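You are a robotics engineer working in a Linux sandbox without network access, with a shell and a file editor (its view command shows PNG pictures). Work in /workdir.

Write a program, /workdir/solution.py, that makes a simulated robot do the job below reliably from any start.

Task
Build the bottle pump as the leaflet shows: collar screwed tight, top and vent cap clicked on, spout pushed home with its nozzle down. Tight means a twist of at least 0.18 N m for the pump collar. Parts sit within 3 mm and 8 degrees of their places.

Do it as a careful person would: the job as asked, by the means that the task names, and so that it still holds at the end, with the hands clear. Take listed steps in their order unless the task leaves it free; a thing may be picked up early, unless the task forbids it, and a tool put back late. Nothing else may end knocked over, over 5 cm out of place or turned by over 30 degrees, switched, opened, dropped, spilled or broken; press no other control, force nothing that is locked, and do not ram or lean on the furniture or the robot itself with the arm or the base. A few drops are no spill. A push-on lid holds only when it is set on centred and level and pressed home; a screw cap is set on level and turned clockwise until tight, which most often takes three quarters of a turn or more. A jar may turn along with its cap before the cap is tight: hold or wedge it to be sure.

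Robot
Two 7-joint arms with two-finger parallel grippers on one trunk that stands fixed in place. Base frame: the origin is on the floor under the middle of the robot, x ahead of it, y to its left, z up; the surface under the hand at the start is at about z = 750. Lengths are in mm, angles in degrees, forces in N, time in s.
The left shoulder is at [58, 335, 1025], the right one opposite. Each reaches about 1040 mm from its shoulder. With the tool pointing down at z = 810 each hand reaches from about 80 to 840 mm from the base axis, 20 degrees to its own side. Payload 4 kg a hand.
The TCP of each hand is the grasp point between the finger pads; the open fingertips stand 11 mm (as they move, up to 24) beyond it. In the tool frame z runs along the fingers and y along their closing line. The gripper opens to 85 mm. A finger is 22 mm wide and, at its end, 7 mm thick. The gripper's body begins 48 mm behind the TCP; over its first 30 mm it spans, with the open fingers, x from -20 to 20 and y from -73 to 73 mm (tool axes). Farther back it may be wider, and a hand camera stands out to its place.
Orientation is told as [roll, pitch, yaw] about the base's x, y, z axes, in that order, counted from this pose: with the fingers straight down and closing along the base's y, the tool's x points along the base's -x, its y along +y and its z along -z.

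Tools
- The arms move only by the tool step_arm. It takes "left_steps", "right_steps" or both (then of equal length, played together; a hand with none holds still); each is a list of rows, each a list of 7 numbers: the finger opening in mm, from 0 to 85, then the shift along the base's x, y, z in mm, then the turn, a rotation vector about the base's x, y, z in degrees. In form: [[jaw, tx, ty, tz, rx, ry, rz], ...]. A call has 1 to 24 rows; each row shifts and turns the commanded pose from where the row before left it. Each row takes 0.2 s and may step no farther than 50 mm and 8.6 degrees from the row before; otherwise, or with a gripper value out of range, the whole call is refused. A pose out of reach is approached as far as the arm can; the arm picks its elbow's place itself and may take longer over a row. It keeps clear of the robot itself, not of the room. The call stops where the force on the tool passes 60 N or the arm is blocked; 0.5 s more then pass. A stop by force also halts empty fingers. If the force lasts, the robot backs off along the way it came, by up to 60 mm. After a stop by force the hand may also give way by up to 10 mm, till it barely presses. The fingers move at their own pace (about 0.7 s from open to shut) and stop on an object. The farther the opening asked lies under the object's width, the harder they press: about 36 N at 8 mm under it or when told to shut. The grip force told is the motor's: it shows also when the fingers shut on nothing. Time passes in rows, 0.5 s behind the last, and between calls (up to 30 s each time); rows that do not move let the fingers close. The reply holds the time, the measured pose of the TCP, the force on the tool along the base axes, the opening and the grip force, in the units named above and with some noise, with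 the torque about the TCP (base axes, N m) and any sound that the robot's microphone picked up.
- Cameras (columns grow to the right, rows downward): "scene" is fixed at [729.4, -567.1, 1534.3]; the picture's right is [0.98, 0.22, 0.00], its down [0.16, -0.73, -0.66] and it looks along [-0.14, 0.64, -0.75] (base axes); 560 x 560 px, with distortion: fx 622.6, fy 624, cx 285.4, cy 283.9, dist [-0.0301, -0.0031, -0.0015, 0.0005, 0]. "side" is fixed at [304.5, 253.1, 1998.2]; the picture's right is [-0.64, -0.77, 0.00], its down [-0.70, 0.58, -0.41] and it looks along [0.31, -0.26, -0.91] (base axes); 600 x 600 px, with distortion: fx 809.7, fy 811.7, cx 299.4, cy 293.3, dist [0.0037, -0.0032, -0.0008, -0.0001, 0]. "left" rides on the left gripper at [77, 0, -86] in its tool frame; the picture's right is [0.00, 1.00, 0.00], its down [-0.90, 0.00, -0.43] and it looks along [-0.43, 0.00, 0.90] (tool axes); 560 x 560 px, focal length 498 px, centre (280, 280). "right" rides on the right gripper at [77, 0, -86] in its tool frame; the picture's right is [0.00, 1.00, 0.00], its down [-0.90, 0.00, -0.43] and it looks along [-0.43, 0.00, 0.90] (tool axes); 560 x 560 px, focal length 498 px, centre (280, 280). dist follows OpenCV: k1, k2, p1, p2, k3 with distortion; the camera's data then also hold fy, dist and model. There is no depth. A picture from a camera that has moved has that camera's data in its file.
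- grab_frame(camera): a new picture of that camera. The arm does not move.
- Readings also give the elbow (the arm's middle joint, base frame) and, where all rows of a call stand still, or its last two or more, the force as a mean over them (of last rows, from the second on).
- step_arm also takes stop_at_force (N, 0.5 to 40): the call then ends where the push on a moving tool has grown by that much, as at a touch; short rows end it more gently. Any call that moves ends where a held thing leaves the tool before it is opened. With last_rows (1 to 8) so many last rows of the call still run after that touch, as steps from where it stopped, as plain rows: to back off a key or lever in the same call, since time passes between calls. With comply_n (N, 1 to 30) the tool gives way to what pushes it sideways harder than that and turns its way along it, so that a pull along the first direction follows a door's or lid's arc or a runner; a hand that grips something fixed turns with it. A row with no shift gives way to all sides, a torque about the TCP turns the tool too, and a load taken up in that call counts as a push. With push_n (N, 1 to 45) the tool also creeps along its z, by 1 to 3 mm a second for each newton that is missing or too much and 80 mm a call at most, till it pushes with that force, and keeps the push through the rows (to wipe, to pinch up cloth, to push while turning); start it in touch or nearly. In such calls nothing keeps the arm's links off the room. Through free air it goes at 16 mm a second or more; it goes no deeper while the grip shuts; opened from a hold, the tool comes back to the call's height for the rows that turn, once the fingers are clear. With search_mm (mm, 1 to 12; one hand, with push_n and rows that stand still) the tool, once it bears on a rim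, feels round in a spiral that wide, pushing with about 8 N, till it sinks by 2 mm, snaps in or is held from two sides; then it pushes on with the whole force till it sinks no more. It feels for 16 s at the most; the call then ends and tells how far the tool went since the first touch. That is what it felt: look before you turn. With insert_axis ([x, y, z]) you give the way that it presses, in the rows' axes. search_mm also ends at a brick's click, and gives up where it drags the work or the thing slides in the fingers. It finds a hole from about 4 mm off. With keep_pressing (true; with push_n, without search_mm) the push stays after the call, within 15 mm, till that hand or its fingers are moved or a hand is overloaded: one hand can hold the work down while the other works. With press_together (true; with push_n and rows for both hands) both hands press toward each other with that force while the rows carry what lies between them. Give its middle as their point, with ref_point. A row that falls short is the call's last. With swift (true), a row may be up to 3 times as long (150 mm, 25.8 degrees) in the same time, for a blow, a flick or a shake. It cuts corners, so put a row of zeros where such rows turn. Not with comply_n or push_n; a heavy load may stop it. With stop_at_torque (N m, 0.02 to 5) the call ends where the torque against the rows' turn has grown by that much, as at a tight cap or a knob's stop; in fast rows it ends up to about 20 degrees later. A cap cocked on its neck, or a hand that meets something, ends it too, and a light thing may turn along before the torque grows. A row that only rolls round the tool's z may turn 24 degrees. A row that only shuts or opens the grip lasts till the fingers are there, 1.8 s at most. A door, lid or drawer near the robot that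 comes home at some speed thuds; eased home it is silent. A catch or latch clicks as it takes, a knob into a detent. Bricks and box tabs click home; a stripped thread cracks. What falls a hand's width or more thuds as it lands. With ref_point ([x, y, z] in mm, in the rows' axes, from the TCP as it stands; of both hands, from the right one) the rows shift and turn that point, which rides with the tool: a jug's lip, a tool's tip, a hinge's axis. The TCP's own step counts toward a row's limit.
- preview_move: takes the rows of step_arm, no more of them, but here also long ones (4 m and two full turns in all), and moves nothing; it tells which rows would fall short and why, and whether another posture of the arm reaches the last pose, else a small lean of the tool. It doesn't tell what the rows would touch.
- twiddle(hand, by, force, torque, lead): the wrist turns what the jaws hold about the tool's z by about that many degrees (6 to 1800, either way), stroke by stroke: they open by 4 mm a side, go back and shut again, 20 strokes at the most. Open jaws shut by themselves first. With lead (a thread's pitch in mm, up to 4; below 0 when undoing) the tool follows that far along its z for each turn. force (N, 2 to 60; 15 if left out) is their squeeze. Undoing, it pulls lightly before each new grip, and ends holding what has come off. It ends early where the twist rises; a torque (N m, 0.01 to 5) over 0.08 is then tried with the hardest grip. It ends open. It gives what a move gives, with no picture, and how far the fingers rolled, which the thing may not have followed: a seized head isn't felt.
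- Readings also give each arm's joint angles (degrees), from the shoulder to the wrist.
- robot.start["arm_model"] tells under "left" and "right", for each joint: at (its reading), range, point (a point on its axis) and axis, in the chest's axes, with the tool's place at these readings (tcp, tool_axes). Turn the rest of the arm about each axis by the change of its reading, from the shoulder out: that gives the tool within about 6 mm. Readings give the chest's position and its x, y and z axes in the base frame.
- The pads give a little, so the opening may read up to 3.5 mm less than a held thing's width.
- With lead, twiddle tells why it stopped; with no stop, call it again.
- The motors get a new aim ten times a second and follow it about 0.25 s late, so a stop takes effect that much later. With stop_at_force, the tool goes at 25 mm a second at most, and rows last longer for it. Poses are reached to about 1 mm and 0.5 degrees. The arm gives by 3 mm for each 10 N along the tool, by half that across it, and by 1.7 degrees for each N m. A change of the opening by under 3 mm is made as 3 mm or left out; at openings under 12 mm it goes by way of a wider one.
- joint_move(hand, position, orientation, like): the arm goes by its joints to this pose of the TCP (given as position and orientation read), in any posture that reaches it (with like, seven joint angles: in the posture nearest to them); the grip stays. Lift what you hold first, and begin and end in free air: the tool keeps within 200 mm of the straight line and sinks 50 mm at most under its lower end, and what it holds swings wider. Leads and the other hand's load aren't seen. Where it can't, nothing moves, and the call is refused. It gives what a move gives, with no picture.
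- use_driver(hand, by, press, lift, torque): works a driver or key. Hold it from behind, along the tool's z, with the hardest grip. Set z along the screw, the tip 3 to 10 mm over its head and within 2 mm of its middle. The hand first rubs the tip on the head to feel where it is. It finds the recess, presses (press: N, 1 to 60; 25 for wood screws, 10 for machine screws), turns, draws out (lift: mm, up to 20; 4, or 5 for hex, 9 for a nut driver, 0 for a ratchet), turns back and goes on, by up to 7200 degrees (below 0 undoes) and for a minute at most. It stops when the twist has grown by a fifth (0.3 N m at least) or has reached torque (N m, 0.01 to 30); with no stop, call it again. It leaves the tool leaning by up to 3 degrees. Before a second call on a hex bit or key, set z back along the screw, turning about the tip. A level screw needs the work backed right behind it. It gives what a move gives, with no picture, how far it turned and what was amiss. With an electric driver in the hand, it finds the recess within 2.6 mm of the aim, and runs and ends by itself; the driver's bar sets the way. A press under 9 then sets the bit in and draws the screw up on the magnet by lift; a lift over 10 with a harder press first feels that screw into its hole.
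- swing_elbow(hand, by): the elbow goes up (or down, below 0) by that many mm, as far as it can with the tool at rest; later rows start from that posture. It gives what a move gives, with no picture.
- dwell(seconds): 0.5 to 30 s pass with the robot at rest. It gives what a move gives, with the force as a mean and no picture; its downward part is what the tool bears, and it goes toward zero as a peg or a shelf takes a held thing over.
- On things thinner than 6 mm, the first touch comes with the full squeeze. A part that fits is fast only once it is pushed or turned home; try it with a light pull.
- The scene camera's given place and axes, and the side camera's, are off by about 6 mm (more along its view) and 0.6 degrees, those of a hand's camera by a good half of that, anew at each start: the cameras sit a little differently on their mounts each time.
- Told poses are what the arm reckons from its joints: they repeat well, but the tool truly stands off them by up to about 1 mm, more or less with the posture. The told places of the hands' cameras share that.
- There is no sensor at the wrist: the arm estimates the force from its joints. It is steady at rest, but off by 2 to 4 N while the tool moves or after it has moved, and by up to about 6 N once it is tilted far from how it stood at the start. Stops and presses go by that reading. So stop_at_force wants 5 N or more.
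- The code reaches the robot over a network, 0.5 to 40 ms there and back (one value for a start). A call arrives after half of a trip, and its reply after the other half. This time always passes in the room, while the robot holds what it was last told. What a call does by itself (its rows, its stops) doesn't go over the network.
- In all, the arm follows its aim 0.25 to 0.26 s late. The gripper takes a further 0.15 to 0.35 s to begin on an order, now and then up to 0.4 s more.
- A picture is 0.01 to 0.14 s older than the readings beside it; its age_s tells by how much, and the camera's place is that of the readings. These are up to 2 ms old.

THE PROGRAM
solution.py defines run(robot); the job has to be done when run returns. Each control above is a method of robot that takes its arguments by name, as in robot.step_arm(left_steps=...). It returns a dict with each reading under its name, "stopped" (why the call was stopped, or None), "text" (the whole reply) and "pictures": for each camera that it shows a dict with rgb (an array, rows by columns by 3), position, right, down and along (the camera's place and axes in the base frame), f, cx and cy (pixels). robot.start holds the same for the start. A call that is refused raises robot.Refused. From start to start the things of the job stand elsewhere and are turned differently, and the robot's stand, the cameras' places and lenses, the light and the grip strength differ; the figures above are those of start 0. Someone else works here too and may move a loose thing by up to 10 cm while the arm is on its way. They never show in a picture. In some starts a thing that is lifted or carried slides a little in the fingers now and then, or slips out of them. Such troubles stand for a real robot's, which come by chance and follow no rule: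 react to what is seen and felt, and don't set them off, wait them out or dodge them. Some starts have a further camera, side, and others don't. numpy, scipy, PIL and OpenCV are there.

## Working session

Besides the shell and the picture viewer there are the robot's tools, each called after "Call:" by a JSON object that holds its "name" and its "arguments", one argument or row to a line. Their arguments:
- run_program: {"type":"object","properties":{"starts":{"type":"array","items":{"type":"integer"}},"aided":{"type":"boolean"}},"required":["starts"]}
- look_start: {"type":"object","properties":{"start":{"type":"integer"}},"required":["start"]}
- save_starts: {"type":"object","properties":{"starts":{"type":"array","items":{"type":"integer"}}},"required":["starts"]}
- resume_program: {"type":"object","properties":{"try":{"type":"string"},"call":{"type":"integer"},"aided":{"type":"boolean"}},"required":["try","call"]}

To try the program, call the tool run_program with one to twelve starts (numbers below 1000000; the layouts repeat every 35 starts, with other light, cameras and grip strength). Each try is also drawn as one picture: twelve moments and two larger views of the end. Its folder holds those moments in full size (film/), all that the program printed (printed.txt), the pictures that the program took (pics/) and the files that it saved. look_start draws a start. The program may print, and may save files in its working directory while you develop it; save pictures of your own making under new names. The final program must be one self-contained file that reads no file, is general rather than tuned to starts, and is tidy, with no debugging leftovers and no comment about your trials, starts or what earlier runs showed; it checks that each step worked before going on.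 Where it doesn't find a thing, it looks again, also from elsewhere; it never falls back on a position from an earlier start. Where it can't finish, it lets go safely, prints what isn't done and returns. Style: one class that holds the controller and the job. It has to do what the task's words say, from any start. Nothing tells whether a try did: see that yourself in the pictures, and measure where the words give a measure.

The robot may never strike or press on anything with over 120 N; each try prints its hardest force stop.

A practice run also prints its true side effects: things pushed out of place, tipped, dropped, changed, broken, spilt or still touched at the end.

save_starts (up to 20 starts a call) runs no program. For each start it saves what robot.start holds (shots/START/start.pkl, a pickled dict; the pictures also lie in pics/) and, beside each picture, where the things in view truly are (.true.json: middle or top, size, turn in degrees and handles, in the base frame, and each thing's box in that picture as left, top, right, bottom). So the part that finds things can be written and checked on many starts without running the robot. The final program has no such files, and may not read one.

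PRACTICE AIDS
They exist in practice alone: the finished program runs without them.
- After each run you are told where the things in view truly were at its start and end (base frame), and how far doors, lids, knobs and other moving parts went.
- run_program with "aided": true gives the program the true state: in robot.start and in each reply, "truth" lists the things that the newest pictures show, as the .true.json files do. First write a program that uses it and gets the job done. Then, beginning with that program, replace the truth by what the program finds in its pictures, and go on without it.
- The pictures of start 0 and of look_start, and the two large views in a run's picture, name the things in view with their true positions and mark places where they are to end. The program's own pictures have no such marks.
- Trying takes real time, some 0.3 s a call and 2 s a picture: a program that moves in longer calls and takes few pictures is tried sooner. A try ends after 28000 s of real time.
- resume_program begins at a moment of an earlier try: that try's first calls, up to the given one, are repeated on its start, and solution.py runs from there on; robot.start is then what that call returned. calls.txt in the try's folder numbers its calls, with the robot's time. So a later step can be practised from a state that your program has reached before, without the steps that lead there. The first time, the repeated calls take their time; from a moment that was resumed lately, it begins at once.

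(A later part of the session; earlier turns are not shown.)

Call:
{"name": "run_program", "arguments": {
  "starts": [218,219,220,221,222,223,224,225,226,227,228,229]
}}

```text
start 218: the program ran to its end; ended at 787 s after 580 calls; force stops 0; side effects: none; picture: runs/068_start218/film.png
truly, at the start (base frame, mm): pump body middle [623.0, 117.0, 801.0], turned -71.0 degrees; pump valve middle [659.0, 298.0, 771.0], turned 169.0 degrees; pump spring middle [709.0, 383.0, 775.0], turned -150.0 degrees; spring cap middle [792.0, 194.0, 764.0], turned 137.0 degrees; pump bellows middle [726.0, 178.0, 784.0], turned 110.0 degrees; pump spout middle [809.0, 287.0, 761.0], turned -64.0 degrees; vent cap middle [660.0, 248.0, 764.0], turned 177.0 degrees; pump collar middle [770.0, -47.0, 764.0], turned 127.0 degrees; pump top middle [650.0, -40.0, 767.0], turned -94.0 degrees; pump kit tray middle [688.0, 160.0, 773.0], turned -90.0 degrees
truly, at the end (base frame, mm): pump body middle [431.0, -1.0, 796.0], turned 83.0 degrees; pump valve middle [431.0, 0.0, 844.0], turned 123.0 degrees; pump spring middle [432.0, 1.0, 848.0], turned 169.0 degrees; spring cap middle [432.0, 1.0, 870.0], turned 81.0 degrees; pump bellows middle [431.0, 1.0, 863.0], turned 84.0 degrees; pump spout middle [440.0, 79.0, 794.0], turned 83.0 degrees; vent cap middle [426.0, -44.0, 817.0], turned -79.0 degrees; pump collar middle [431.0, 0.0, 840.0], turned 107.0 degrees; pump top middle [431.0, 1.0, 896.0], turned -102.0 degrees
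The collar bears a twist of 0.61 N m.
The pump is built.

start 219: the program ran to its end; ended at 833 s after 649 calls; force stops 0; side effects: none; picture: runs/068_start219/film.png
truly, at the start (base frame, mm): pump body middle [617.0, 4.0, 801.0], turned -19.0 degrees; pump valve middle [635.0, 196.0, 771.0], turned -62.0 degrees; pump spring middle [679.0, -95.0, 775.0], turned 17.0 degrees; spring cap middle [836.0, 158.0, 758.0], turned -40.0 degrees; pump bellows middle [736.0, 36.0, 784.0], turned 56.0 degrees; pump spout middle [754.0, 162.0, 781.0], turned -89.0 degrees; vent cap middle [615.0, 93.0, 764.0], turned -126.0 degrees; pump collar middle [710.0, -196.0, 764.0], turned 28.0 degrees; pump top middle [603.0, -138.0, 767.0], turned 52.0 degrees; pump kit tray middle [685.0, 2.0, 773.0], turned -89.0 degrees
truly, at the end (base frame, mm): pump body middle [429.0, 3.0, 796.0], turned 84.0 degrees; pump valve middle [429.0, 4.0, 844.0], turned -92.0 degrees; pump spring middle [429.0, 5.0, 848.0], turned 44.0 degrees; spring cap middle [428.0, 5.0, 870.0], turned -61.0 degrees; pump bellows middle [429.0, 5.0, 863.0], turned 38.0 degrees; pump spout middle [438.0, 83.0, 794.0], turned 84.0 degrees; vent cap middle [424.0, -40.0, 817.0], turned -12.0 degrees; pump collar middle [429.0, 4.0, 840.0], turned 41.0 degrees; pump top middle [429.0, 5.0, 896.0], turned 76.0 degrees
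Trying again because the body does not stand as it was set down.
The collar bears a twist of 0.54 N m.
The pump is built.

start 220: the program ran to its end; ended at 875 s after 616 calls; force stops 0; side effects: none; picture: runs/068_start220/film.png
truly, at the start (base frame, mm): pump body middle [609.0, 107.0, 801.0], turned -111.0 degrees; pump valve middle [504.0, 183.0, 766.0], turned -15.0 degrees; pump spring middle [790.0, 200.0, 770.0], turned 44.0 degrees; spring cap middle [720.0, 241.0, 763.0], turned 37.0 degrees; pump bellows middle [706.0, -75.0, 784.0], turned -111.0 degrees; pump spout middle [704.0, 137.0, 764.0], turned -87.0 degrees; vent cap middle [503.0, -12.0, 759.0], turned 50.0 degrees; pump collar middle [620.0, -55.0, 764.0], turned 19.0 degrees; pump top middle [727.0, -166.0, 767.0], turned 137.0 degrees; pump kit tray middle [638.0, 60.0, 773.0], turned -90.0 degrees
truly, at the end (base frame, mm): pump body middle [433.0, 0.0, 796.0], turned 83.0 degrees; pump valve middle [433.0, 1.0, 844.0], turned -43.0 degrees; pump spring middle [433.0, 1.0, 848.0], turned 12.0 degrees; spring cap middle [433.0, 1.0, 870.0], turned -9.0 degrees; pump bellows middle [433.0, 1.0, 863.0], turned -89.0 degrees; pump spout middle [443.0, 80.0, 794.0], turned 83.0 degrees; vent cap middle [428.0, -43.0, 817.0], turned 135.0 degrees; pump collar middle [433.0, 1.0, 840.0], turned -9.0 degrees; pump top middle [433.0, 1.0, 896.0], turned -148.0 degrees
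The collar bears a twist of 0.64 N m.
The pump is built.

start 221: the program ran to its end; ended at 776 s after 588 calls; force stops 0; side effects: none; picture: runs/068_start221/film.png
truly, at the start (base frame, mm): pump body middle [559.0, -41.0, 801.0], turned 104.0 degrees; pump valve middle [605.0, 207.0, 771.0], turned 87.0 degrees; pump spring middle [631.0, 54.0, 775.0], turned -90.0 degrees; spring cap middle [789.0, 5.0, 758.0], turned 161.0 degrees; pump bellows middle [712.0, 19.0, 784.0], turned -180.0 degrees; pump spout middle [708.0, 120.0, 781.0], turned -90.0 degrees; vent cap middle [538.0, -131.0, 764.0], turned 164.0 degrees; pump collar middle [703.0, -192.0, 764.0], turned 67.0 degrees; pump top middle [575.0, -205.0, 767.0], turned -13.0 degrees; pump kit tray middle [638.0, -40.0, 773.0], turned -90.0 degrees
truly, at the end (base frame, mm): pump body middle [425.0, 2.0, 796.0], turned 83.0 degrees; pump valve middle [425.0, 3.0, 844.0], turned 61.0 degrees; pump spring middle [425.0, 3.0, 848.0], turned -109.0 degrees; spring cap middle [425.0, 2.0, 870.0], turned 174.0 degrees; pump bellows middle [425.0, 3.0, 863.0], turned 164.0 degrees; pump spout middle [435.0, 82.0, 794.0], turned 83.0 degrees; vent cap middle [420.0, -40.0, 817.0], turned -109.0 degrees; pump collar middle [425.0, 3.0, 840.0], turned 78.0 degrees; pump top middle [425.0, 3.0, 896.0], turned -57.0 degrees
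The collar bears a twist of 0.58 N m.
Trying again because the top has left the fingers.
The pump is built.

start 222: the program ran to its end; ended at 1064 s after 739 calls; force stops 0; side effects: none; picture: runs/068_start222/film.png
truly, at the start (base frame, mm): pump body middle [579.0, 130.0, 801.0], turned 82.0 degrees; pump valve middle [554.0, 229.0, 771.0], turned -13.0 degrees; pump spring middle [695.0, 145.0, 775.0], turned 74.0 degrees; spring cap middle [692.0, 227.0, 763.0], turned -154.0 degrees; pump bellows middle [662.0, 36.0, 784.0], turned -161.0 degrees; pump spout middle [788.0, 132.0, 759.0], turned -110.0 degrees; vent cap middle [535.0, 29.0, 764.0], turned 165.0 degrees; pump collar middle [677.0, -49.0, 764.0], turned -95.0 degrees; pump top middle [582.0, 20.0, 767.0], turned -97.0 degrees; pump kit tray middle [637.0, 160.0, 773.0], turned -95.0 degrees
truly, at the end (base frame, mm): pump body middle [418.0, 2.0, 796.0], turned 83.0 degrees; pump valve middle [418.0, 3.0, 844.0], turned -46.0 degrees; pump spring middle [419.0, 3.0, 848.0], turned 44.0 degrees; spring cap middle [420.0, 3.0, 870.0], turned 158.0 degrees; pump bellows middle [419.0, 3.0, 863.0], turned -145.0 degrees; pump spout middle [428.0, 82.0, 794.0], turned 83.0 degrees; vent cap middle [412.0, -40.0, 817.0], turned -2.0 degrees; pump collar middle [418.0, 3.0, 840.0], turned -94.0 degrees; pump top middle [419.0, 3.0, 896.0], turned -114.0 degrees; pump kit tray middle [637.0, 160.0, 773.0], turned -95.0 degrees
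Trying again because the body has left the fingers.
Trying again because the bellows has left the fingers.
The collar bears a twist of 0.56 N m.
Trying again because the spout has left the fingers.
The pump is built.

start 223: the program ran to its end; ended at 950 s after 655 calls; force stops 0; side effects: none; picture: runs/068_start223/film.png
truly, at the start (base frame, mm): pump body middle [584.0, -33.0, 801.0], turned -173.0 degrees; pump valve middle [543.0, 142.0, 771.0], turned -2.0 degrees; pump spring middle [782.0, -13.0, 770.0], turned 79.0 degrees; spring cap middle [633.0, 165.0, 763.0], turned -90.0 degrees; pump bellows middle [694.0, -39.0, 784.0], turned 101.0 degrees; pump spout middle [694.0, 103.0, 764.0], turned 175.0 degrees; vent cap middle [504.0, 186.0, 759.0], turned -118.0 degrees; pump collar middle [653.0, -245.0, 764.0], turned 134.0 degrees; pump top middle [573.0, -141.0, 767.0], turned -44.0 degrees; pump kit tray middle [638.0, -40.0, 773.0], turned -90.0 degrees
truly, at the end (base frame, mm): pump body middle [439.0, 9.0, 796.0], turned 85.0 degrees; pump valve middle [439.0, 10.0, 844.0], turned -33.0 degrees; pump spring middle [439.0, 11.0, 848.0], turned 67.0 degrees; spring cap middle [439.0, 12.0, 870.0], turned -134.0 degrees; pump bellows middle [439.0, 11.0, 863.0], turned 117.0 degrees; pump spout middle [446.0, 90.0, 794.0], turned 85.0 degrees; vent cap middle [435.0, -33.0, 817.0], turned -28.0 degrees; pump collar middle [439.0, 11.0, 840.0], turned 148.0 degrees; pump top middle [439.0, 11.0, 896.0], turned -37.0 degrees
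The collar bears a twist of 0.34 N m.
The pump is built.

start 224: the program ran to its end; ended at 1139 s after 793 calls; force stops 0; side effects: none; picture: runs/068_start224/film.png
truly, at the start (base frame, mm): pump body middle [562.0, 203.0, 801.0], turned 29.0 degrees; pump valve middle [601.0, 315.0, 771.0], turned 1.0 degrees; pump spring middle [651.0, 299.0, 775.0], turned 149.0 degrees; spring cap middle [760.0, 244.0, 761.0], turned -44.0 degrees; pump bellows middle [672.0, 52.0, 784.0], turned 77.0 degrees; pump spout middle [774.0, 123.0, 759.0], turned -106.0 degrees; vent cap middle [578.0, 369.0, 764.0], turned 134.0 degrees; pump collar middle [682.0, -32.0, 764.0], turned -91.0 degrees; pump top middle [553.0, 89.0, 767.0], turned -88.0 degrees
truly, at the end (base frame, mm): pump body middle [411.0, 0.0, 796.0], turned 86.0 degrees; pump valve middle [412.0, 1.0, 844.0], turned -2.0 degrees; pump spring middle [412.0, 2.0, 848.0], turned 105.0 degrees; spring cap middle [412.0, 1.0, 870.0], turned 69.0 degrees; pump bellows middle [411.0, 2.0, 863.0], turned 62.0 degrees; pump spout middle [417.0, 81.0, 794.0], turned 86.0 degrees; vent cap middle [408.0, -42.0, 817.0], turned -108.0 degrees; pump collar middle [412.0, 2.0, 840.0], turned -87.0 degrees; pump top middle [411.0, 2.0, 896.0], turned -104.0 degrees; pump kit tray middle [626.0, 174.0, 773.0], turned -91.0 degrees
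Trying again because the valve has left the fingers.
Trying again because the spring cap has left the fingers.
The collar bears a twist of 0.62 N m.
The pump is built.

start 225: the program ran to its end; ended at 816 s after 576 calls; force stops 0; side effects: none; picture: runs/068_start225/film.png
truly, at the start (base frame, mm): pump body middle [567.0, 152.0, 801.0], turned -93.0 degrees; pump valve middle [624.0, 419.0, 771.0], turned 156.0 degrees; pump spring middle [655.0, 303.0, 775.0], turned -157.0 degrees; spring cap middle [640.0, 365.0, 763.0], turned 175.0 degrees; pump bellows middle [657.0, 77.0, 784.0], turned 124.0 degrees; pump spout middle [809.0, 302.0, 759.0], turned -113.0 degrees; vent cap middle [566.0, 342.0, 764.0], turned 83.0 degrees; pump collar middle [706.0, 188.0, 764.0], turned -26.0 degrees; pump top middle [595.0, -34.0, 767.0], turned -60.0 degrees; pump kit tray middle [640.0, 190.0, 773.0], turned -90.0 degrees
truly, at the end (base frame, mm): pump body middle [435.0, 0.0, 796.0], turned 83.0 degrees; pump valve middle [435.0, 2.0, 844.0], turned 94.0 degrees; pump spring middle [435.0, 3.0, 848.0], turned 158.0 degrees; spring cap middle [435.0, 3.0, 870.0], turned 128.0 degrees; pump bellows middle [435.0, 2.0, 863.0], turned 106.0 degrees; pump spout middle [446.0, 81.0, 794.0], turned 83.0 degrees; vent cap middle [430.0, -42.0, 817.0], turned 168.0 degrees; pump collar middle [436.0, 2.0, 840.0], turned -66.0 degrees; pump top middle [435.0, 2.0, 896.0], turned -43.0 degrees; pump kit tray middle [640.0, 190.0, 773.0], turned -90.0 degrees
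The collar bears a twist of 0.71 N m.
The pump is built.

start 226: the program ran to its end; ended at 830 s after 619 calls; force stops 0; side effects: none; picture: runs/068_start226/film.png
truly, at the start (base frame, mm): pump body middle [607.0, -98.0, 801.0], turned -101.0 degrees; pump valve middle [599.0, 53.0, 771.0], turned 46.0 degrees; pump spring middle [788.0, -68.0, 770.0], turned 123.0 degrees; spring cap middle [667.0, 5.0, 763.0], turned -176.0 degrees; pump bellows middle [708.0, -123.0, 784.0], turned -173.0 degrees; pump spout middle [690.0, 91.0, 781.0], turned -87.0 degrees; vent cap middle [528.0, -90.0, 764.0], turned 104.0 degrees; pump collar middle [689.0, -207.0, 764.0], turned -148.0 degrees; pump top middle [584.0, -208.0, 767.0], turned -178.0 degrees; pump kit tray middle [627.0, -72.0, 773.0], turned -87.0 degrees
truly, at the end (base frame, mm): pump body middle [413.0, -1.0, 796.0], turned 85.0 degrees; pump valve middle [413.0, 1.0, 844.0], turned 34.0 degrees; pump spring middle [414.0, 0.0, 848.0], turned 147.0 degrees; spring cap middle [413.0, 1.0, 870.0], turned 167.0 degrees; pump bellows middle [414.0, 0.0, 863.0], turned -148.0 degrees; pump spout middle [420.0, 80.0, 794.0], turned 85.0 degrees; vent cap middle [409.0, -43.0, 817.0], turned -169.0 degrees; pump collar middle [413.0, 1.0, 840.0], turned -138.0 degrees; pump top middle [414.0, 0.0, 896.0], turned -153.0 degrees
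The collar bears a twist of 0.89 N m.
The pump is built.

start 227: the program ran to its end; ended at 771 s after 550 calls; force stops 0; side effects: none; picture: runs/068_start227/film.png
truly, at the start (base frame, mm): pump body middle [571.0, 75.0, 801.0], turned 105.0 degrees; pump valve middle [574.0, 276.0, 771.0], turned -134.0 degrees; pump spring middle [619.0, 313.0, 775.0], turned 6.0 degrees; spring cap middle [709.0, 29.0, 763.0], turned -116.0 degrees; pump bellows middle [783.0, 346.0, 781.0], turned -12.0 degrees; pump spout middle [708.0, 320.0, 781.0], turned -90.0 degrees; vent cap middle [534.0, 197.0, 764.0], turned 96.0 degrees; pump collar middle [722.0, 126.0, 764.0], turned -13.0 degrees; pump top middle [605.0, -53.0, 767.0], turned 50.0 degrees; pump kit tray middle [638.0, 160.0, 773.0], turned -90.0 degrees
truly, at the end (base frame, mm): pump body middle [427.0, -1.0, 796.0], turned 85.0 degrees; pump valve middle [427.0, 0.0, 844.0], turned -178.0 degrees; pump spring middle [428.0, 1.0, 848.0], turned -40.0 degrees; spring cap middle [427.0, 1.0, 870.0], turned -122.0 degrees; pump bellows middle [427.0, 1.0, 863.0], turned -58.0 degrees; pump spout middle [435.0, 80.0, 794.0], turned 85.0 degrees; vent cap middle [423.0, -43.0, 817.0], turned -176.0 degrees; pump collar middle [427.0, 1.0, 840.0], turned -53.0 degrees; pump top middle [427.0, 1.0, 896.0], turned 59.0 degrees; pump kit tray middle [638.0, 160.0, 773.0], turned -90.0 degrees
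The collar bears a twist of 0.52 N m.
The pump is built.

start 228: the program ran to its end; ended at 781 s after 570 calls; force stops 0; side effects: none; picture: runs/068_start228/film.png
truly, at the start (base frame, mm): pump body middle [560.0, 26.0, 801.0], turned 80.0 degrees; pump valve middle [646.0, 300.0, 771.0], turned 180.0 degrees; pump spring middle [623.0, 177.0, 775.0], turned -126.0 degrees; spring cap middle [605.0, 274.0, 763.0], turned -88.0 degrees; pump bellows middle [708.0, -44.0, 784.0], turned 117.0 degrees; pump spout middle [694.0, 239.0, 761.0], turned -8.0 degrees; vent cap middle [459.0, 282.0, 759.0], turned 176.0 degrees; pump collar middle [635.0, -147.0, 764.0], turned 48.0 degrees; pump top middle [533.0, -132.0, 767.0], turned -166.0 degrees; pump kit tray middle [617.0, 69.0, 773.0], turned -88.0 degrees
truly, at the end (base frame, mm): pump body middle [416.0, 3.0, 796.0], turned 84.0 degrees; pump valve middle [417.0, 4.0, 844.0], turned 137.0 degrees; pump spring middle [417.0, 4.0, 848.0], turned -149.0 degrees; spring cap middle [418.0, 4.0, 870.0], turned -153.0 degrees; pump bellows middle [417.0, 4.0, 863.0], turned 103.0 degrees; pump spout middle [424.0, 84.0, 794.0], turned 84.0 degrees; vent cap middle [412.0, -40.0, 817.0], turned -79.0 degrees; pump collar middle [416.0, 4.0, 840.0], turned 21.0 degrees; pump top middle [417.0, 4.0, 896.0], turned 149.0 degrees
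The collar bears a twist of 0.77 N m.
The pump is built.

start 229: the program ran to its end; ended at 796 s after 581 calls; force stops 0; side effects: none; picture: runs/068_start229/film.png
truly, at the start (base frame, mm): pump body middle [555.0, 127.0, 801.0], turned 13.0 degrees; pump valve middle [521.0, 432.0, 766.0], turned -143.0 degrees; pump spring middle [682.0, -33.0, 775.0], turned -90.0 degrees; spring cap middle [639.0, 205.0, 763.0], turned 131.0 degrees; pump bellows middle [577.0, 37.0, 784.0], turned -8.0 degrees; pump spout middle [715.0, 359.0, 761.0], turned -65.0 degrees; vent cap middle [623.0, 391.0, 764.0], turned -118.0 degrees; pump collar middle [681.0, 138.0, 764.0], turned 178.0 degrees; pump top middle [531.0, -44.0, 767.0], turned -92.0 degrees; pump kit tray middle [597.0, 154.0, 773.0], turned -92.0 degrees
truly, at the end (base frame, mm): pump body middle [368.0, 0.0, 796.0], turned 83.0 degrees; pump valve middle [368.0, 2.0, 844.0], turned 151.0 degrees; pump spring middle [368.0, 2.0, 848.0], turned -75.0 degrees; spring cap middle [369.0, 1.0, 870.0], turned 94.0 degrees; pump bellows middle [368.0, 2.0, 863.0], turned -26.0 degrees; pump spout middle [378.0, 81.0, 794.0], turned 83.0 degrees; vent cap middle [363.0, -42.0, 817.0], turned -120.0 degrees; pump collar middle [368.0, 1.0, 840.0], turned 128.0 degrees; pump top middle [368.0, 2.0, 896.0], turned -91.0 degrees; pump kit tray middle [597.0, 154.0, 773.0], turned -92.0 degrees
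The collar bears a twist of 0.41 N m.
The pump is built.
```

View /workdir/runs/068_start222/film.png

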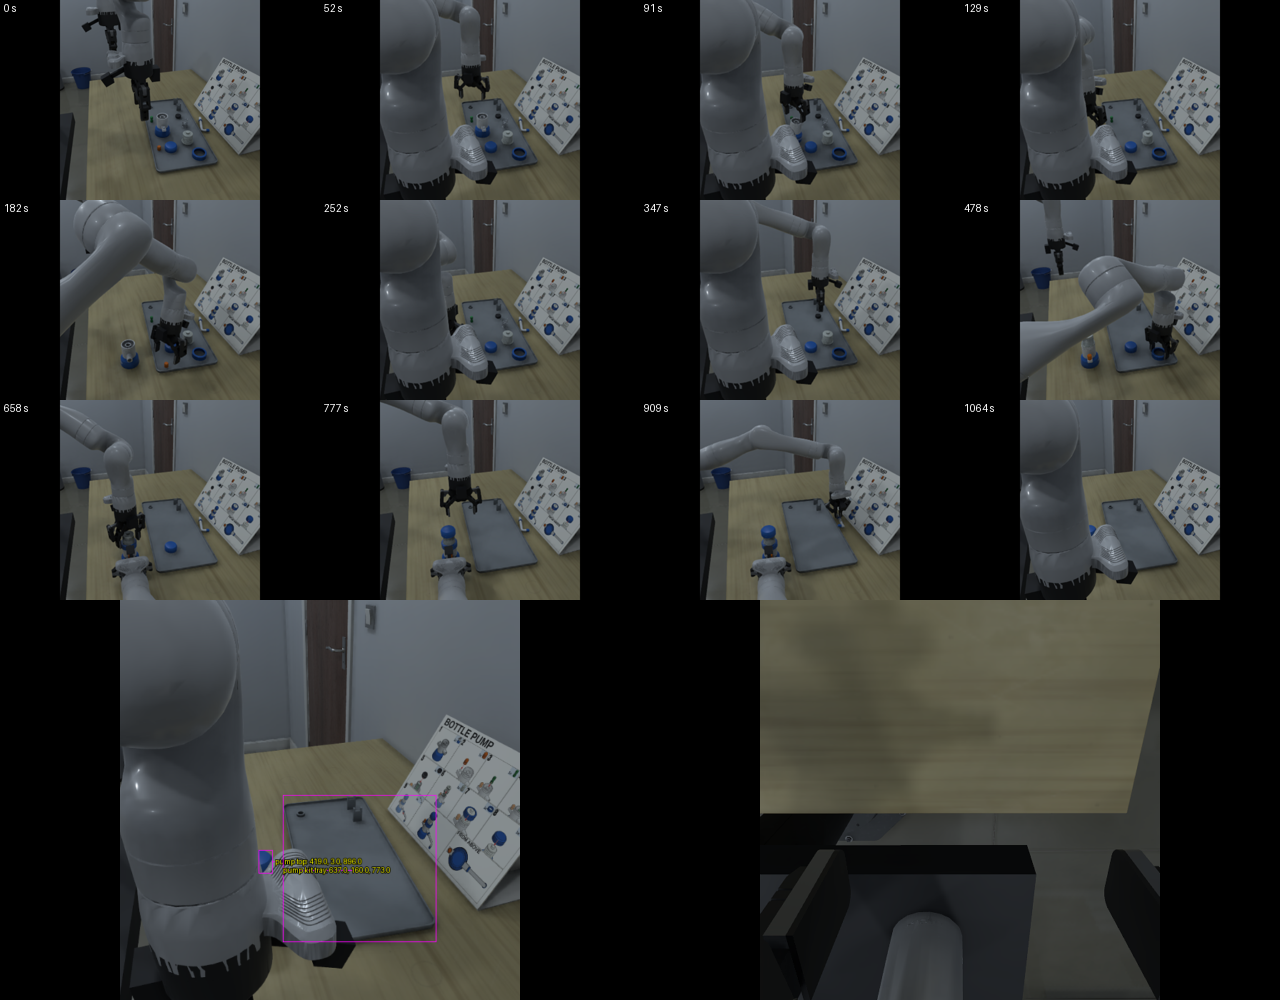

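```bash
cd /workdir && sed -n 420,850p solution.py
```

```text
    for reach in (7, 5, 4, 3, 2, 2):
        def place(p, view, k):
            shown = pose(T[:3, 3] + p[6:9] + p[10 + 3 * k:13 + 3 * k], turn(Z * p[9]) @ T[:3, :3])
            return view.camera @ inverse(pose(p[:3], turn(p[3:6]))) @ inverse(view.camera) @ shown

        for view, camera in zip(views, told):
            view.camera = camera @ mount
        groups = [(view, shape, partial(place, view=view, k=k), ()) for k, view in enumerate(views)]
        p, support = adjust(groups, [3] * 3 + [0.15] * 3 + [3, 3, 0, 3] + [0.15] * 3 * len(views), (reach,))
        mount = mount @ pose(p[:3], turn(p[3:6]))
        T = pose(T[:3, 3] + p[6:9], turn(Z * p[9]) @ T[:3, :3])
    return mount, T, support


# ------------------------------------------------------------ finding things

TINTS = {"grey": (-0.05, 0.01), "wood": (0.05, -0.28), "orange": (0.53, -0.67), "green": (-0.68, -0.44), "blue": (-0.41, 0.49)}
TWO_ENDED = ("vent cap", "valve", "spring cap", "bellows", "collar", "top")


def colour_map(view, colour):
    """From 0 to 1: how well each pixel suits a colour. "open" marks what the hand leaves in sight."""
    if colour not in view.maps:
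        level = np.log(view.image + 8)
        tint = level[..., ::2] - level[..., 1:2]
        few, plain = tint[::8, ::8].reshape(-1, 1, 2), np.array([TINTS["grey"], TINTS["wood"]])
        cast = np.zeros(2)
        for _ in range(3):
            nearest = np.argmin(((few - cast - plain) ** 2).sum(2), 1)
            cast = np.median(few[:, 0] - plain[nearest], axis=0)
        odds = {name: np.exp(-((tint - np.float32(cast + t)) ** 2).sum(2) / 0.04) + 1e-20 for name, t in TINTS.items()}
        total = sum(odds.values())
        maps = {name: odd / total for name, odd in odds.items()}
        light = level[..., 2] - np.median(level[..., 2])
        scale = view.f / max(view.camera[2, 3] - TABLE - 40, 60)
        on_wood = cv2.morphologyEx(cv2.blur(maps["wood"], (9, 9)), cv2.MORPH_CLOSE, np.ones((int(40 * scale) * 2 + 1,) * 2))
        maps["white"] = maps["grey"] * np.clip((light + 0.5 * on_wood) / 0.45, 0, 1)
        maps["dark"] = maps["grey"] * np.clip(-light / 0.55, 0, 1)
        disc = cv2.getStructuringElement(cv2.MORPH_ELLIPSE, (int(1.6 * scale) * 2 + 3,) * 2)
        thin = cv2.morphologyEx(level[..., 2], cv2.MORPH_CLOSE, disc) - cv2.morphologyEx(level[..., 2], cv2.MORPH_OPEN, disc)
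        maps["wire"] = (maps["grey"] + maps["wood"]) * np.clip((thin - np.median(thin)) / 0.25, 0, 1)
        maps["open"] = np.ones(light.shape, np.float32)
        for boxes, T in view.blockers:
            for solid in boxes:
                corners = project(view, apply(T, solid_points(solid, 999)))
                cv2.fillConvexPoly(maps["open"], cv2.convexHull(corners.astype(np.int32)), 0)
        maps["open"] = cv2.erode(maps["open"], np.ones((25, 25)))
        view.maps.update(maps)
    return view.maps[colour]


def colour_share(view, name, T, blockers):
    """How well the picture has the part's colour where it would show at pose T."""
    points = apply(T, surface(name, 3.0)[0])
    uv = project(view, points)
    keep = in_frame(view, uv) & ~hidden(points, view.camera[:3, 3], [(SHAPES[name], T), *view.blockers, *blockers])
    return sample(colour_map(view, SHAPES[name][0].colour), uv[keep]).sum() / max(keep.sum(), 1)


def colour_layer(views, grid, colour, height):
    """A colour map merged from several views on a level grid."""
    total, count = 0, 0
    for view in views:
        K = np.array([[view.f, 0, view.centre[0]], [0, view.f, view.centre[1]], [0, 0, 1]])
        H = K @ inverse(view.camera)[:3] @ [[grid.cell, 0, grid.low[0]], [0, grid.cell, grid.low[1]], [0, 0, height], [0, 0, 1]]
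        values, seen = (cv2.warpPerspective(colour_map(view, key), H, grid.size, flags=cv2.INTER_LINEAR | cv2.WARP_INVERSE_MAP)
                        for key in (colour, "open"))
        seen *= H[2, 0] * np.arange(grid.size[0]) + H[2, 1] * np.arange(grid.size[1])[:, None] + H[2, 2] > 0
        total, count = total + values * seen, count + seen
    return total / np.maximum(count, 0.5)


def make_grid(low, high, cell):
    return Record(low=np.array(low, float), cell=cell, size=tuple(int(n) for n in (np.array(high) - low) / cell + 1))


def cells_of(grid, points):
    """Row and column indices of the points, held within the grid."""
    cells = np.clip(np.round((points[:, :2] - grid.low) / grid.cell).astype(int), 0, np.array(grid.size) - 1)
    return cells[:, 1], cells[:, 0]


def colour_kernels(points, colours, cell):
    """Seen from above: each colour, its mean height, and a kernel that weighs its patches against their surroundings."""
    reach = (int(np.abs(points[:, :2]).max() / cell) + 6) * cell
    grid = make_grid((-reach, -reach), (reach + 0.1, reach + 0.1), cell)
    order = np.argsort(points[:, 2])
    uppermost = np.full(grid.size, -1)
    uppermost[cells_of(grid, points[order])] = order
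    for colour in np.unique(colours):
        patch = (uppermost >= 0) & (colours[uppermost] == colour)
        if patch.sum() > 3:
            distance = cv2.distanceTransform(np.uint8(~patch), cv2.DIST_L2, 3)
            halo = (distance > 1.5) & (distance < 4.5)
            yield colour, points[uppermost[patch], 2].mean(), np.float32(patch / patch.sum() - halo / halo.sum())


def colour_matches(views, grid, cloud, attitudes, taken, peaks, floor=TABLE + 2):
    """(score, pose) pairs, best first, for coloured points resting on the floor in one of the attitudes.

    Nothing is looked for where there are taken points.
    """
    blocked = np.zeros(grid.size[::-1], np.uint8)
    blocked[cells_of(grid, taken)] = 1
    free = cv2.dilate(blocked, np.ones((3, 3))) == 0
    layer = lru_cache(None)(lambda colour, height: colour_layer(views, grid, colour, height))
    found = []
    for R in attitudes:
        points = cloud[0] @ R.T
        foot = np.r_[points[:, :2].mean(0), points[:, 2].min() - floor]
        score = free * np.mean([cv2.filter2D(layer(colour, 5 * round(height / 5)), -1, kernel, borderType=cv2.BORDER_CONSTANT)
                                for colour, height, kernel in colour_kernels(points - foot, cloud[1], grid.cell)], axis=0)
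        for _ in range(peaks):
            _, peak, _, at = cv2.minMaxLoc(score)
            found.append((peak, pose(np.r_[grid.low + grid.cell * np.array(at), 0] - foot, R)))
            cv2.circle(score, at, int(12 / grid.cell), -1, -1)
    return sorted(found, key=lambda pair: -pair[0])


def cloud_of(places, gap=2.0):
    """Surface points of the things at their places."""
    return np.vstack([np.zeros((0, 3))] + [apply(T, surface(name, gap)[0]) for name, T in places.items()])


def middle(name):
    points = surface(name)[0]
    return (points.min(0) + points.max(0)) / 2


def stands(T):
    return angle(T[:3, 2], Z) < 35


def flipped(name, T):
    """The part in the same place with its ends swapped."""
    return T @ pose(2 * middle(name)[2] * Z, turn(X * 180))


def best(fits):
    """The (pose, support) pair with the most support."""
    return max(fits, key=lambda pair: pair[1])


def fit_part(views, name, T, leeway, axes, pivot, blockers=()):
    """As fit, about a pivot in the base frame; the spring's wire may begin anywhere round its axis."""
    guesses = [T @ pose(R=turn(Z * spin)) for spin in range(0, 360, 60 if name == "spring" else 360)]
    return best(fit(views, SHAPES[name], guess, leeway, axes, apply(inverse(guess), pivot), blockers) for guess in guesses)


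def refine(views, name, T, extras=()):
    """The pose near T of a loose part, and its support; extras are solids fitted to the part."""
    lying, axes = abs(T[2, 2]) < 0.9, T[:3, :3]
    if name == "spring":
        leeway, axes = (4, 4, 1.5, 1, 1, 60), np.eye(3)
        if lying:
            leeway, axes = (4, 4, 1.5, 60, 1, 8), turn(Z * bearing(T[:3, 2]))
    elif name == "spout":
        leeway = (4, 4, 4, 20, 4, 6)
    else:
        tilt = 8 if lying else 3
        leeway = (4, 4, 4, tilt, tilt, 2 * tilt * (name == "body"))
    return fit(views, SHAPES[name] + list(extras), T, leeway, axes, middle(name))


def settled(views, name, T, tray):
    """The part's pose near T: flat on the table or in the tray, unless the views show it leaning on the tray's edge."""
    T, support = refine(views, name, T)
    if name == "spout" or not stands(T):
        return T
    beyond = 0 if tray is None else (np.abs(apply(inverse(tray), T[:3, 3])[:2]) - SHAPES["tray"][0].high[:2]).max()
    lift, centre = middle(name)[2] * Z, apply(T, middle(name)[2] * Z)
    sight = unit(centre - views[-1].camera[:3, 3])
    centre += sight * (TABLE + TRAY_FLOOR * (beyond < 0) + lift[2] - centre[2]) / sight[2]
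    flat = pose(centre - lift, swing(T[:3, 2], Z) @ T[:3, :3])
    flat, flat_support = fit_part(views, name, flat, [2, 2, 0, 0, 0, 6], np.eye(3), centre)
    return T if abs(beyond) < PARTS[name].width / 2 + 12 and support > flat_support + 0.04 else flat


def find_furniture(views):
    """The places of the tray and of the leaflet, as far as the views show them."""
    grid, places = make_grid(*WORKSPACE, 5), {}
    headings = [turn(Z * yaw) for yaw in range(-180, 0, 2)]
    score, T = colour_matches(views, grid, surface("tray", 4.5), headings, cloud_of({}), 1, TABLE)[0]
    if score > 0.4:
        T, _ = fit(views, SHAPES["tray"][1:5], T, [3, 3, 0, 0, 0, 1])
        ends = (T, T @ pose(R=turn(Z * 180)))
        places["tray"] = max(ends, key=lambda end: fit(views, SHAPES["tray"][5:], end, [2, 2, 2, 0, 0, 0])[1])
    strips = np.array(list(product(range(-208, 209, 4), range(-18, 19, 4), [0])), float)
    colours = np.where(strips[:, 1] > 0, "grey", "wood")
    near_tray = np.vstack([cloud_of(places, 4.5) + (x, y, 0) for x, y in product((-20, 20), repeat=2)])
    score, T = colour_matches(views, grid, (strips, colours), headings[25:66], near_tray, 1, TABLE)[0]
    if score > 0.25:
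        places["leaflet"] = fit(views, SHAPES["leaflet"], T, [3, 3, 0, 0, 0, 1])[0]
    return places


def attitudes(name, tilt=0):
    """The ways in which a part may rest: as it is laid out, or tilted from that by so many degrees."""
    round_about = [turn(Z * yaw) for yaw in range(0, 360, 10)]
    if name == "spout":
        return [R @ turn(X * roll) for R in round_about for roll in (0, 60, 95, 120, -60, -95, -120)]
    if name == "body":
        return [R @ turn(Y * 97) @ turn(Z * spin) for R in round_about for spin in (90, -90)] if tilt else round_about
    return [R @ turn(Y * tilt) for R in {0: round_about[:1], 45: round_about[::2], 90: round_about[:18]}[tilt]]


def taken_by(places, name):
    """Points of the things among which a part cannot be."""
    return cloud_of({key: T for key, T in places.items() if key not in ("tray", name)})


def candidates(views, grid, name, ways, taken, floor=TABLE + 2, extras=(), either_end=False):
    """(merit, pose) pairs for a part that rests on the grid in one of these ways, away from the taken points."""
    matches = colour_matches(views, grid, painted_points(SHAPES[name] + list(extras)), ways, taken, 4, floor)
    for k, (score, T) in enumerate(matches[:4]):
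        if k == 0 or score > 0.5 * matches[0][0]:
            for guess in [T, flipped(name, T)][:1 + either_end]:
                found, support = refine(views, name, guess, extras)
                yield np.sqrt(max(score, 0)) * support ** 2 * (0.96 if found[2, 2] < -0.7 else 1), found


def find_part(views, grid, name, ways, taken, floor=TABLE + 2):
    return max(candidates(views, grid, name, ways, taken, floor), key=lambda pair: pair[0])


def find_stray(views, grid, name, taken, extras=(), close=False):
    """The likeliest (merit, pose) of a part that may have fallen any way up, not where the views show the taken points.

    Close views also show if it leans on something; in them, a pose that explains more edges counts for more.
    """
    def rank(pair):
        edges = sum(len(visible_edges(view, SHAPES[name], pair[1])[0]) for view in views) if close else 1
        return pair[0] * np.sqrt(edges)

    for view in views:
        uv, free = project(view, taken), np.ones_like(colour_map(view, "open"))
        free[tuple(uv[in_frame(view, uv, 0)].astype(int).T[::-1])] = 0
        view.maps["open"] *= cv2.morphologyEx(free, cv2.MORPH_OPEN, np.ones((11, 11)))
    tilts = (0,) if name == "spout" else (0, 45, 90) if close and name in TWO_ENDED else (0, 90)
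    return max((pair for tilt in tilts for pair in candidates(views, grid, name, attitudes(name, tilt), taken,
                                                              extras=extras, either_end=name in TWO_ENDED)), key=rank)


def grid_around(name, T):
    points = apply(T, surface(name)[0])
    return make_grid(points.min(0)[:2] - 25, points.max(0)[:2] + 25, 2)


def find_again(views, name, T, taken):
    """(merit, pose) of a part that is expected to rest as at T."""
    return find_part(views, grid_around(name, T), name, [T[:3, :3]], taken, apply(T, surface(name)[0])[:, 2].min())


# ------------------------------------------------------------------ planning

WRIST, NEAREST, REACH = 310, 268, 726
EYE = np.array([77.0, 0.0, -86.0])
HAND_BOXES = [box(low, high, "dark") for low, high in (((-20, -45, -80), (20, 45, -48)), ((-45, -45, -310), (45, 45, -80)),
                                                       ((58, -22, -108), (96, 22, -68)), ((0, -45, -190), (96, 45, -140)),
                                                       ((-70, -35, -140), (0, 35, -110)))]


def part(width, tips, band, seat=(0, 0, 0), press=6, slack=3.5):
    """width: between the pads; tips: of the fingers, and band: the middle of what they can hold, above its foot;
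    seat: of its foot on the body, met within slack when it is pressed down."""
    return Record(width=width, tips=tips, band=band, seat=np.array(seat, float), press=press, slack=slack)


PARTS = {
    "body": part(50, 72, 82),
    "top": part(52, 4, 8, (0, 0, 133.4), press=20, slack=1),
    "collar": part(58, 4, 8, (0, 0, 90), slack=6),
    "bellows": part(42, 24, 32, (0, 0, 84), press=11),
    "valve": part(14, 18, 25, (0, 0, 78)),
    "vent cap": part(16, 3, 9, PEG, press=16, slack=1),
    "spout": part(12, 0, 0),
    "spring cap": part(30, 4, 10, (0, 0, 112)),
    "spring": part(28.4, 19, 24, (0, 0, 78), slack=5),
}
SCREWED, PITCH = 81, 3
PLUG, HANGING = 25, 12  # the spout is home at the one depth, and droops at less than the other
FUTILE = 100


@lru_cache(None)
def hand_points(opening):
    return np.vstack([solid_points(solid, 15) for solid in finger_shape(opening) + HAND_BOXES])


def clearance(tool, opening, points):
    """The least gap between the hand and the points or the table."""
    q = apply(inverse(tool), points[np.abs(points - tool[:3, 3]).max(1) < 330])
    gaps = [np.linalg.norm(np.maximum(np.maximum(b.low - q, q - b.high), 0), axis=1).min(initial=99)
            for b in finger_shape(opening) + HAND_BOXES]
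    return min(*gaps, apply(tool, hand_points(opening))[:, 2].min() - TABLE)


def grip_pose(tips, R, width):
    """The tool's pose with the middle of the fingertips at a point."""
    return pose(tips - R[:, 2] * fingertip(width), R)


def camera_pose(target, R, distance):
    """The tool's pose with its camera facing a point."""
    return pose(target - R @ (EYE + distance * np.array([-0.43, 0, 0.903])), R)


def standing_grasps(name, T):
    """(cost, tool pose) of grasps from above, along the part's axis or leaning from it."""
    spec, axis = PARTS[name], T[:3, 2]
    for lean in (0, 8, -8, 16, -16, 24, -24, 32, 40):
        for extra in (0, 4):
            height = spec.tips + 11 * abs(np.sin(np.radians(lean))) + extra
            for yaw in range(0, 360, 15):
                R = swing(Z, axis) @ tool_axes(yaw, lean)
                yield abs(lean) / 8 + (lean < 0) / 2 + extra / 2, grip_pose(T[:3, 3] + axis * height, R, spec.width)


def resting(name, R, spot):
    """The pose of a part that rests on the table in attitude R, its middle over the spot."""
    return pose(np.r_[spot - (R @ middle(name))[:2], TABLE - (surface(name, 4.0)[0] @ R[2]).min()], R)


def pitched(held, pitch):
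    """The attitude of a held part that is stood upright and then pitched about the fingers' closing line."""
    axis = held[:3, 2]
    across = unit(Y - axis * axis[1])
    return turn(Y * pitch) @ np.array([np.cross(across, axis), across, axis]) @ held[:3, :3]


def fallen_grasps(name, T):
    """Grasps of a part on its side or its head; all but the futile ones can set it down a quarter turn nearer to upright."""
    spec, lying, hand = PARTS[name], abs(T[2, 2]) < 0.7, hand_points(PARTS[name].width + 11)
    yaws = bearing(T[:3, 2]) + np.arange(0, 360, 180 if lying else 45)
    level = np.eye(3) if lying else swing(Z * np.sign(T[2, 2]), T[:3, 2])
    for yaw, lean in product(yaws, (-44, -38, -32, -26, -13, 0, 13, 26, 46, 52, 58, 64)):
        R = level @ tool_axes(yaw, lean)
        for depth, aside in product((2, 4, 7, 10), (0, -3, 3, -6, 6, -8, 8)):
            G = grip_pose(apply(T, Z * spec.band) + R[:, 2] * depth + R[:, 0] * aside, R, spec.width)
            if apply(G, hand)[:, 2].min() > TABLE - 1:
                held = inverse(G) @ T
                room = max(apply(resting(name, pitched(held, pitch), (0, 0)) @ inverse(held), hand)[:, 2].min() - TABLE
                           for pitch in ([0] if lying else [90, -90]))
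                yield (FUTILE if room < -1 else 1.5 * max(3 - room, 0)) + abs(aside) / 4 + (10 - depth) / 3, G


def spout_grasps(T):
    """Grasps across the tube; those near its middle, with the camera over the nozzle end, can put it in directly.

    The fingertips should reach well past the tube's axis, or it is squeezed out of them.
    """
    along = T[:3, 0]
    level = swing(unit(along * [1, 1, 0]), along)
    for flip, lean, roll in product((0, 180), (0, -10, 10, -20, 20, -30, 30), (0, 8, -8, 16, -16, 28, -28)):
        R = level @ tool_axes(bearing(along) + 180 + flip, lean, roll)
        for x, depth in product((58, 50, 68, 77, 43, 11), (11, 8, 6.5, 5, 3.5, 2)):
            tips, regrasp = apply(T, (x, 0, 0)) + R[:, 2] * depth, flip > 0 or lean > 0 or x < 50
            shallow = (11 - depth) / 3 + 1.5 * max(5.5 - depth, 0)
            if tips[2] > TABLE - 1:
                yield (7 * regrasp + abs(lean) / 8 + abs(roll) / 10 + min(abs(x - 58) / 10, 2) + shallow,
                       grip_pose(tips, R, PARTS["spout"].width))


def pushes(name, T, others):
    """(cost, tool pose) of shut fingers beside a part, the tool's x toward free room and along any axis it could roll on."""
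    points = apply(T, surface(name, 5.0)[0])
    centre, floor = apply(T, middle(name)), points[:, 2].min()
    walls = KDTree(others[others[:, 2] > floor + 7, :2])
    for yaw in range(0, 360, 15):
        way = tool_axes(yaw)[:, 0]
        gaps = np.array([walls.query((points + way * far)[:, :2], distance_upper_bound=20)[0]
                         for far in (12, 24, 36)]).clip(0, 20)
        rolling = abs(np.cross(way, T[:3, 2])[2]) * (name != "spout")
        for height in (3, 8):
            tips = np.r_[(centre - way * (((centre - points) @ way).max() + 17))[:2], floor + height]
            yield (40 * (gaps < 2).mean() + 5 - gaps[-1].min() / 4 + 8 * rolling + height / 3 - way[0],
                   grip_pose(tips, tool_axes(yaw), 0))


def tilt_and_twist(start, goal):
    """The turn that swings the tool to its new direction, and the twist about that direction which is then left."""
    tilt = swing(start[:3, 2], goal[:3, 2])
    return turn_of(tilt), turn_of((tilt @ start[:3, :3]).T @ goal[:3, :3])[2]


def between(start, goal, pace=40.0, long_way=False):
    """Poses along the straight line; the tool swings and twists evenly."""
    tilt, twist = tilt_and_twist(start, goal)
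    twist -= long_way * 360 * np.sign(twist)
    shift = goal[:3, 3] - start[:3, 3]
    n = int(max(np.linalg.norm(shift) / pace, (np.linalg.norm(tilt) + abs(twist)) / min(8.0, pace))) + 1
    return [pose(start[:3, 3] + shift * k, turn(tilt * k) @ start[:3, :3] @ turn(Z * twist * k))
            for k in np.linspace(0, 1, n + 1)]


def steps_through(poses, pace=40.0):
    """(shift, turn) steps that lead through the poses."""
    fine = poses[:1] + [T for a, b in zip(poses, poses[1:]) if not np.allclose(a, b) for T in between(a, b, pace)[1:]]
    return [(b[:3, 3] - a[:3, 3], turn_of(b[:3, :3] @ a[:3, :3].T)) for a, b in zip(fine, fine[1:])]


def lifted(poses, carried, obstacles, low):
    """The poses raised till the carried points pass over the obstacles; if low, they also sink where there is room."""
    grid = make_grid(*WORKSPACE, 6)
    heights = np.full(grid.size[::-1], TABLE, np.float32)
    np.maximum.at(heights, cells_of(grid, obstacles), obstacles[:, 2])
    heights = cv2.dilate(heights, np.ones((7, 7)))
    heights += 12 + (heights - TABLE) / 5 if low else 18
    needs = np.array([(heights[cells_of(grid, c)] - c[:, 2]).max() for c in (apply(T, carried) for T in poses)])
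    ends = [0, -1] if low else slice(None)
    needs[ends] = np.maximum(needs[ends], 0)
    apart = np.abs(np.subtract.outer(np.arange(len(poses)), np.arange(len(poses))))
    return [shifted(T, Z * lift) for T, lift in zip(poses, (needs - apart * (25 if low else 12)).max(1))]


# ------------------------------------------------------------ controller, job

HANDS = ("left", "right")
SIDE = {"left": 1, "right": -1}
OTHER = {"left": "right", "right": "left"}
TOWARD_RIGHT, TOWARD_LEFT = -95, 85
EASY_JOINTS = [0, 15, -10, 110, 5, 55, 0]
WRIST_BEND = 5
GIVE = 0.5       # mm per N of a press along the tool
OVERTRAVEL = 16  # how far past its seat a part is pushed if nothing resists
FOUND = 0.12
ATTEMPTS = 10


class PumpBuilder:
    """A step that goes wrong raises RuntimeError; persist() then takes stock and tries it again."""
```

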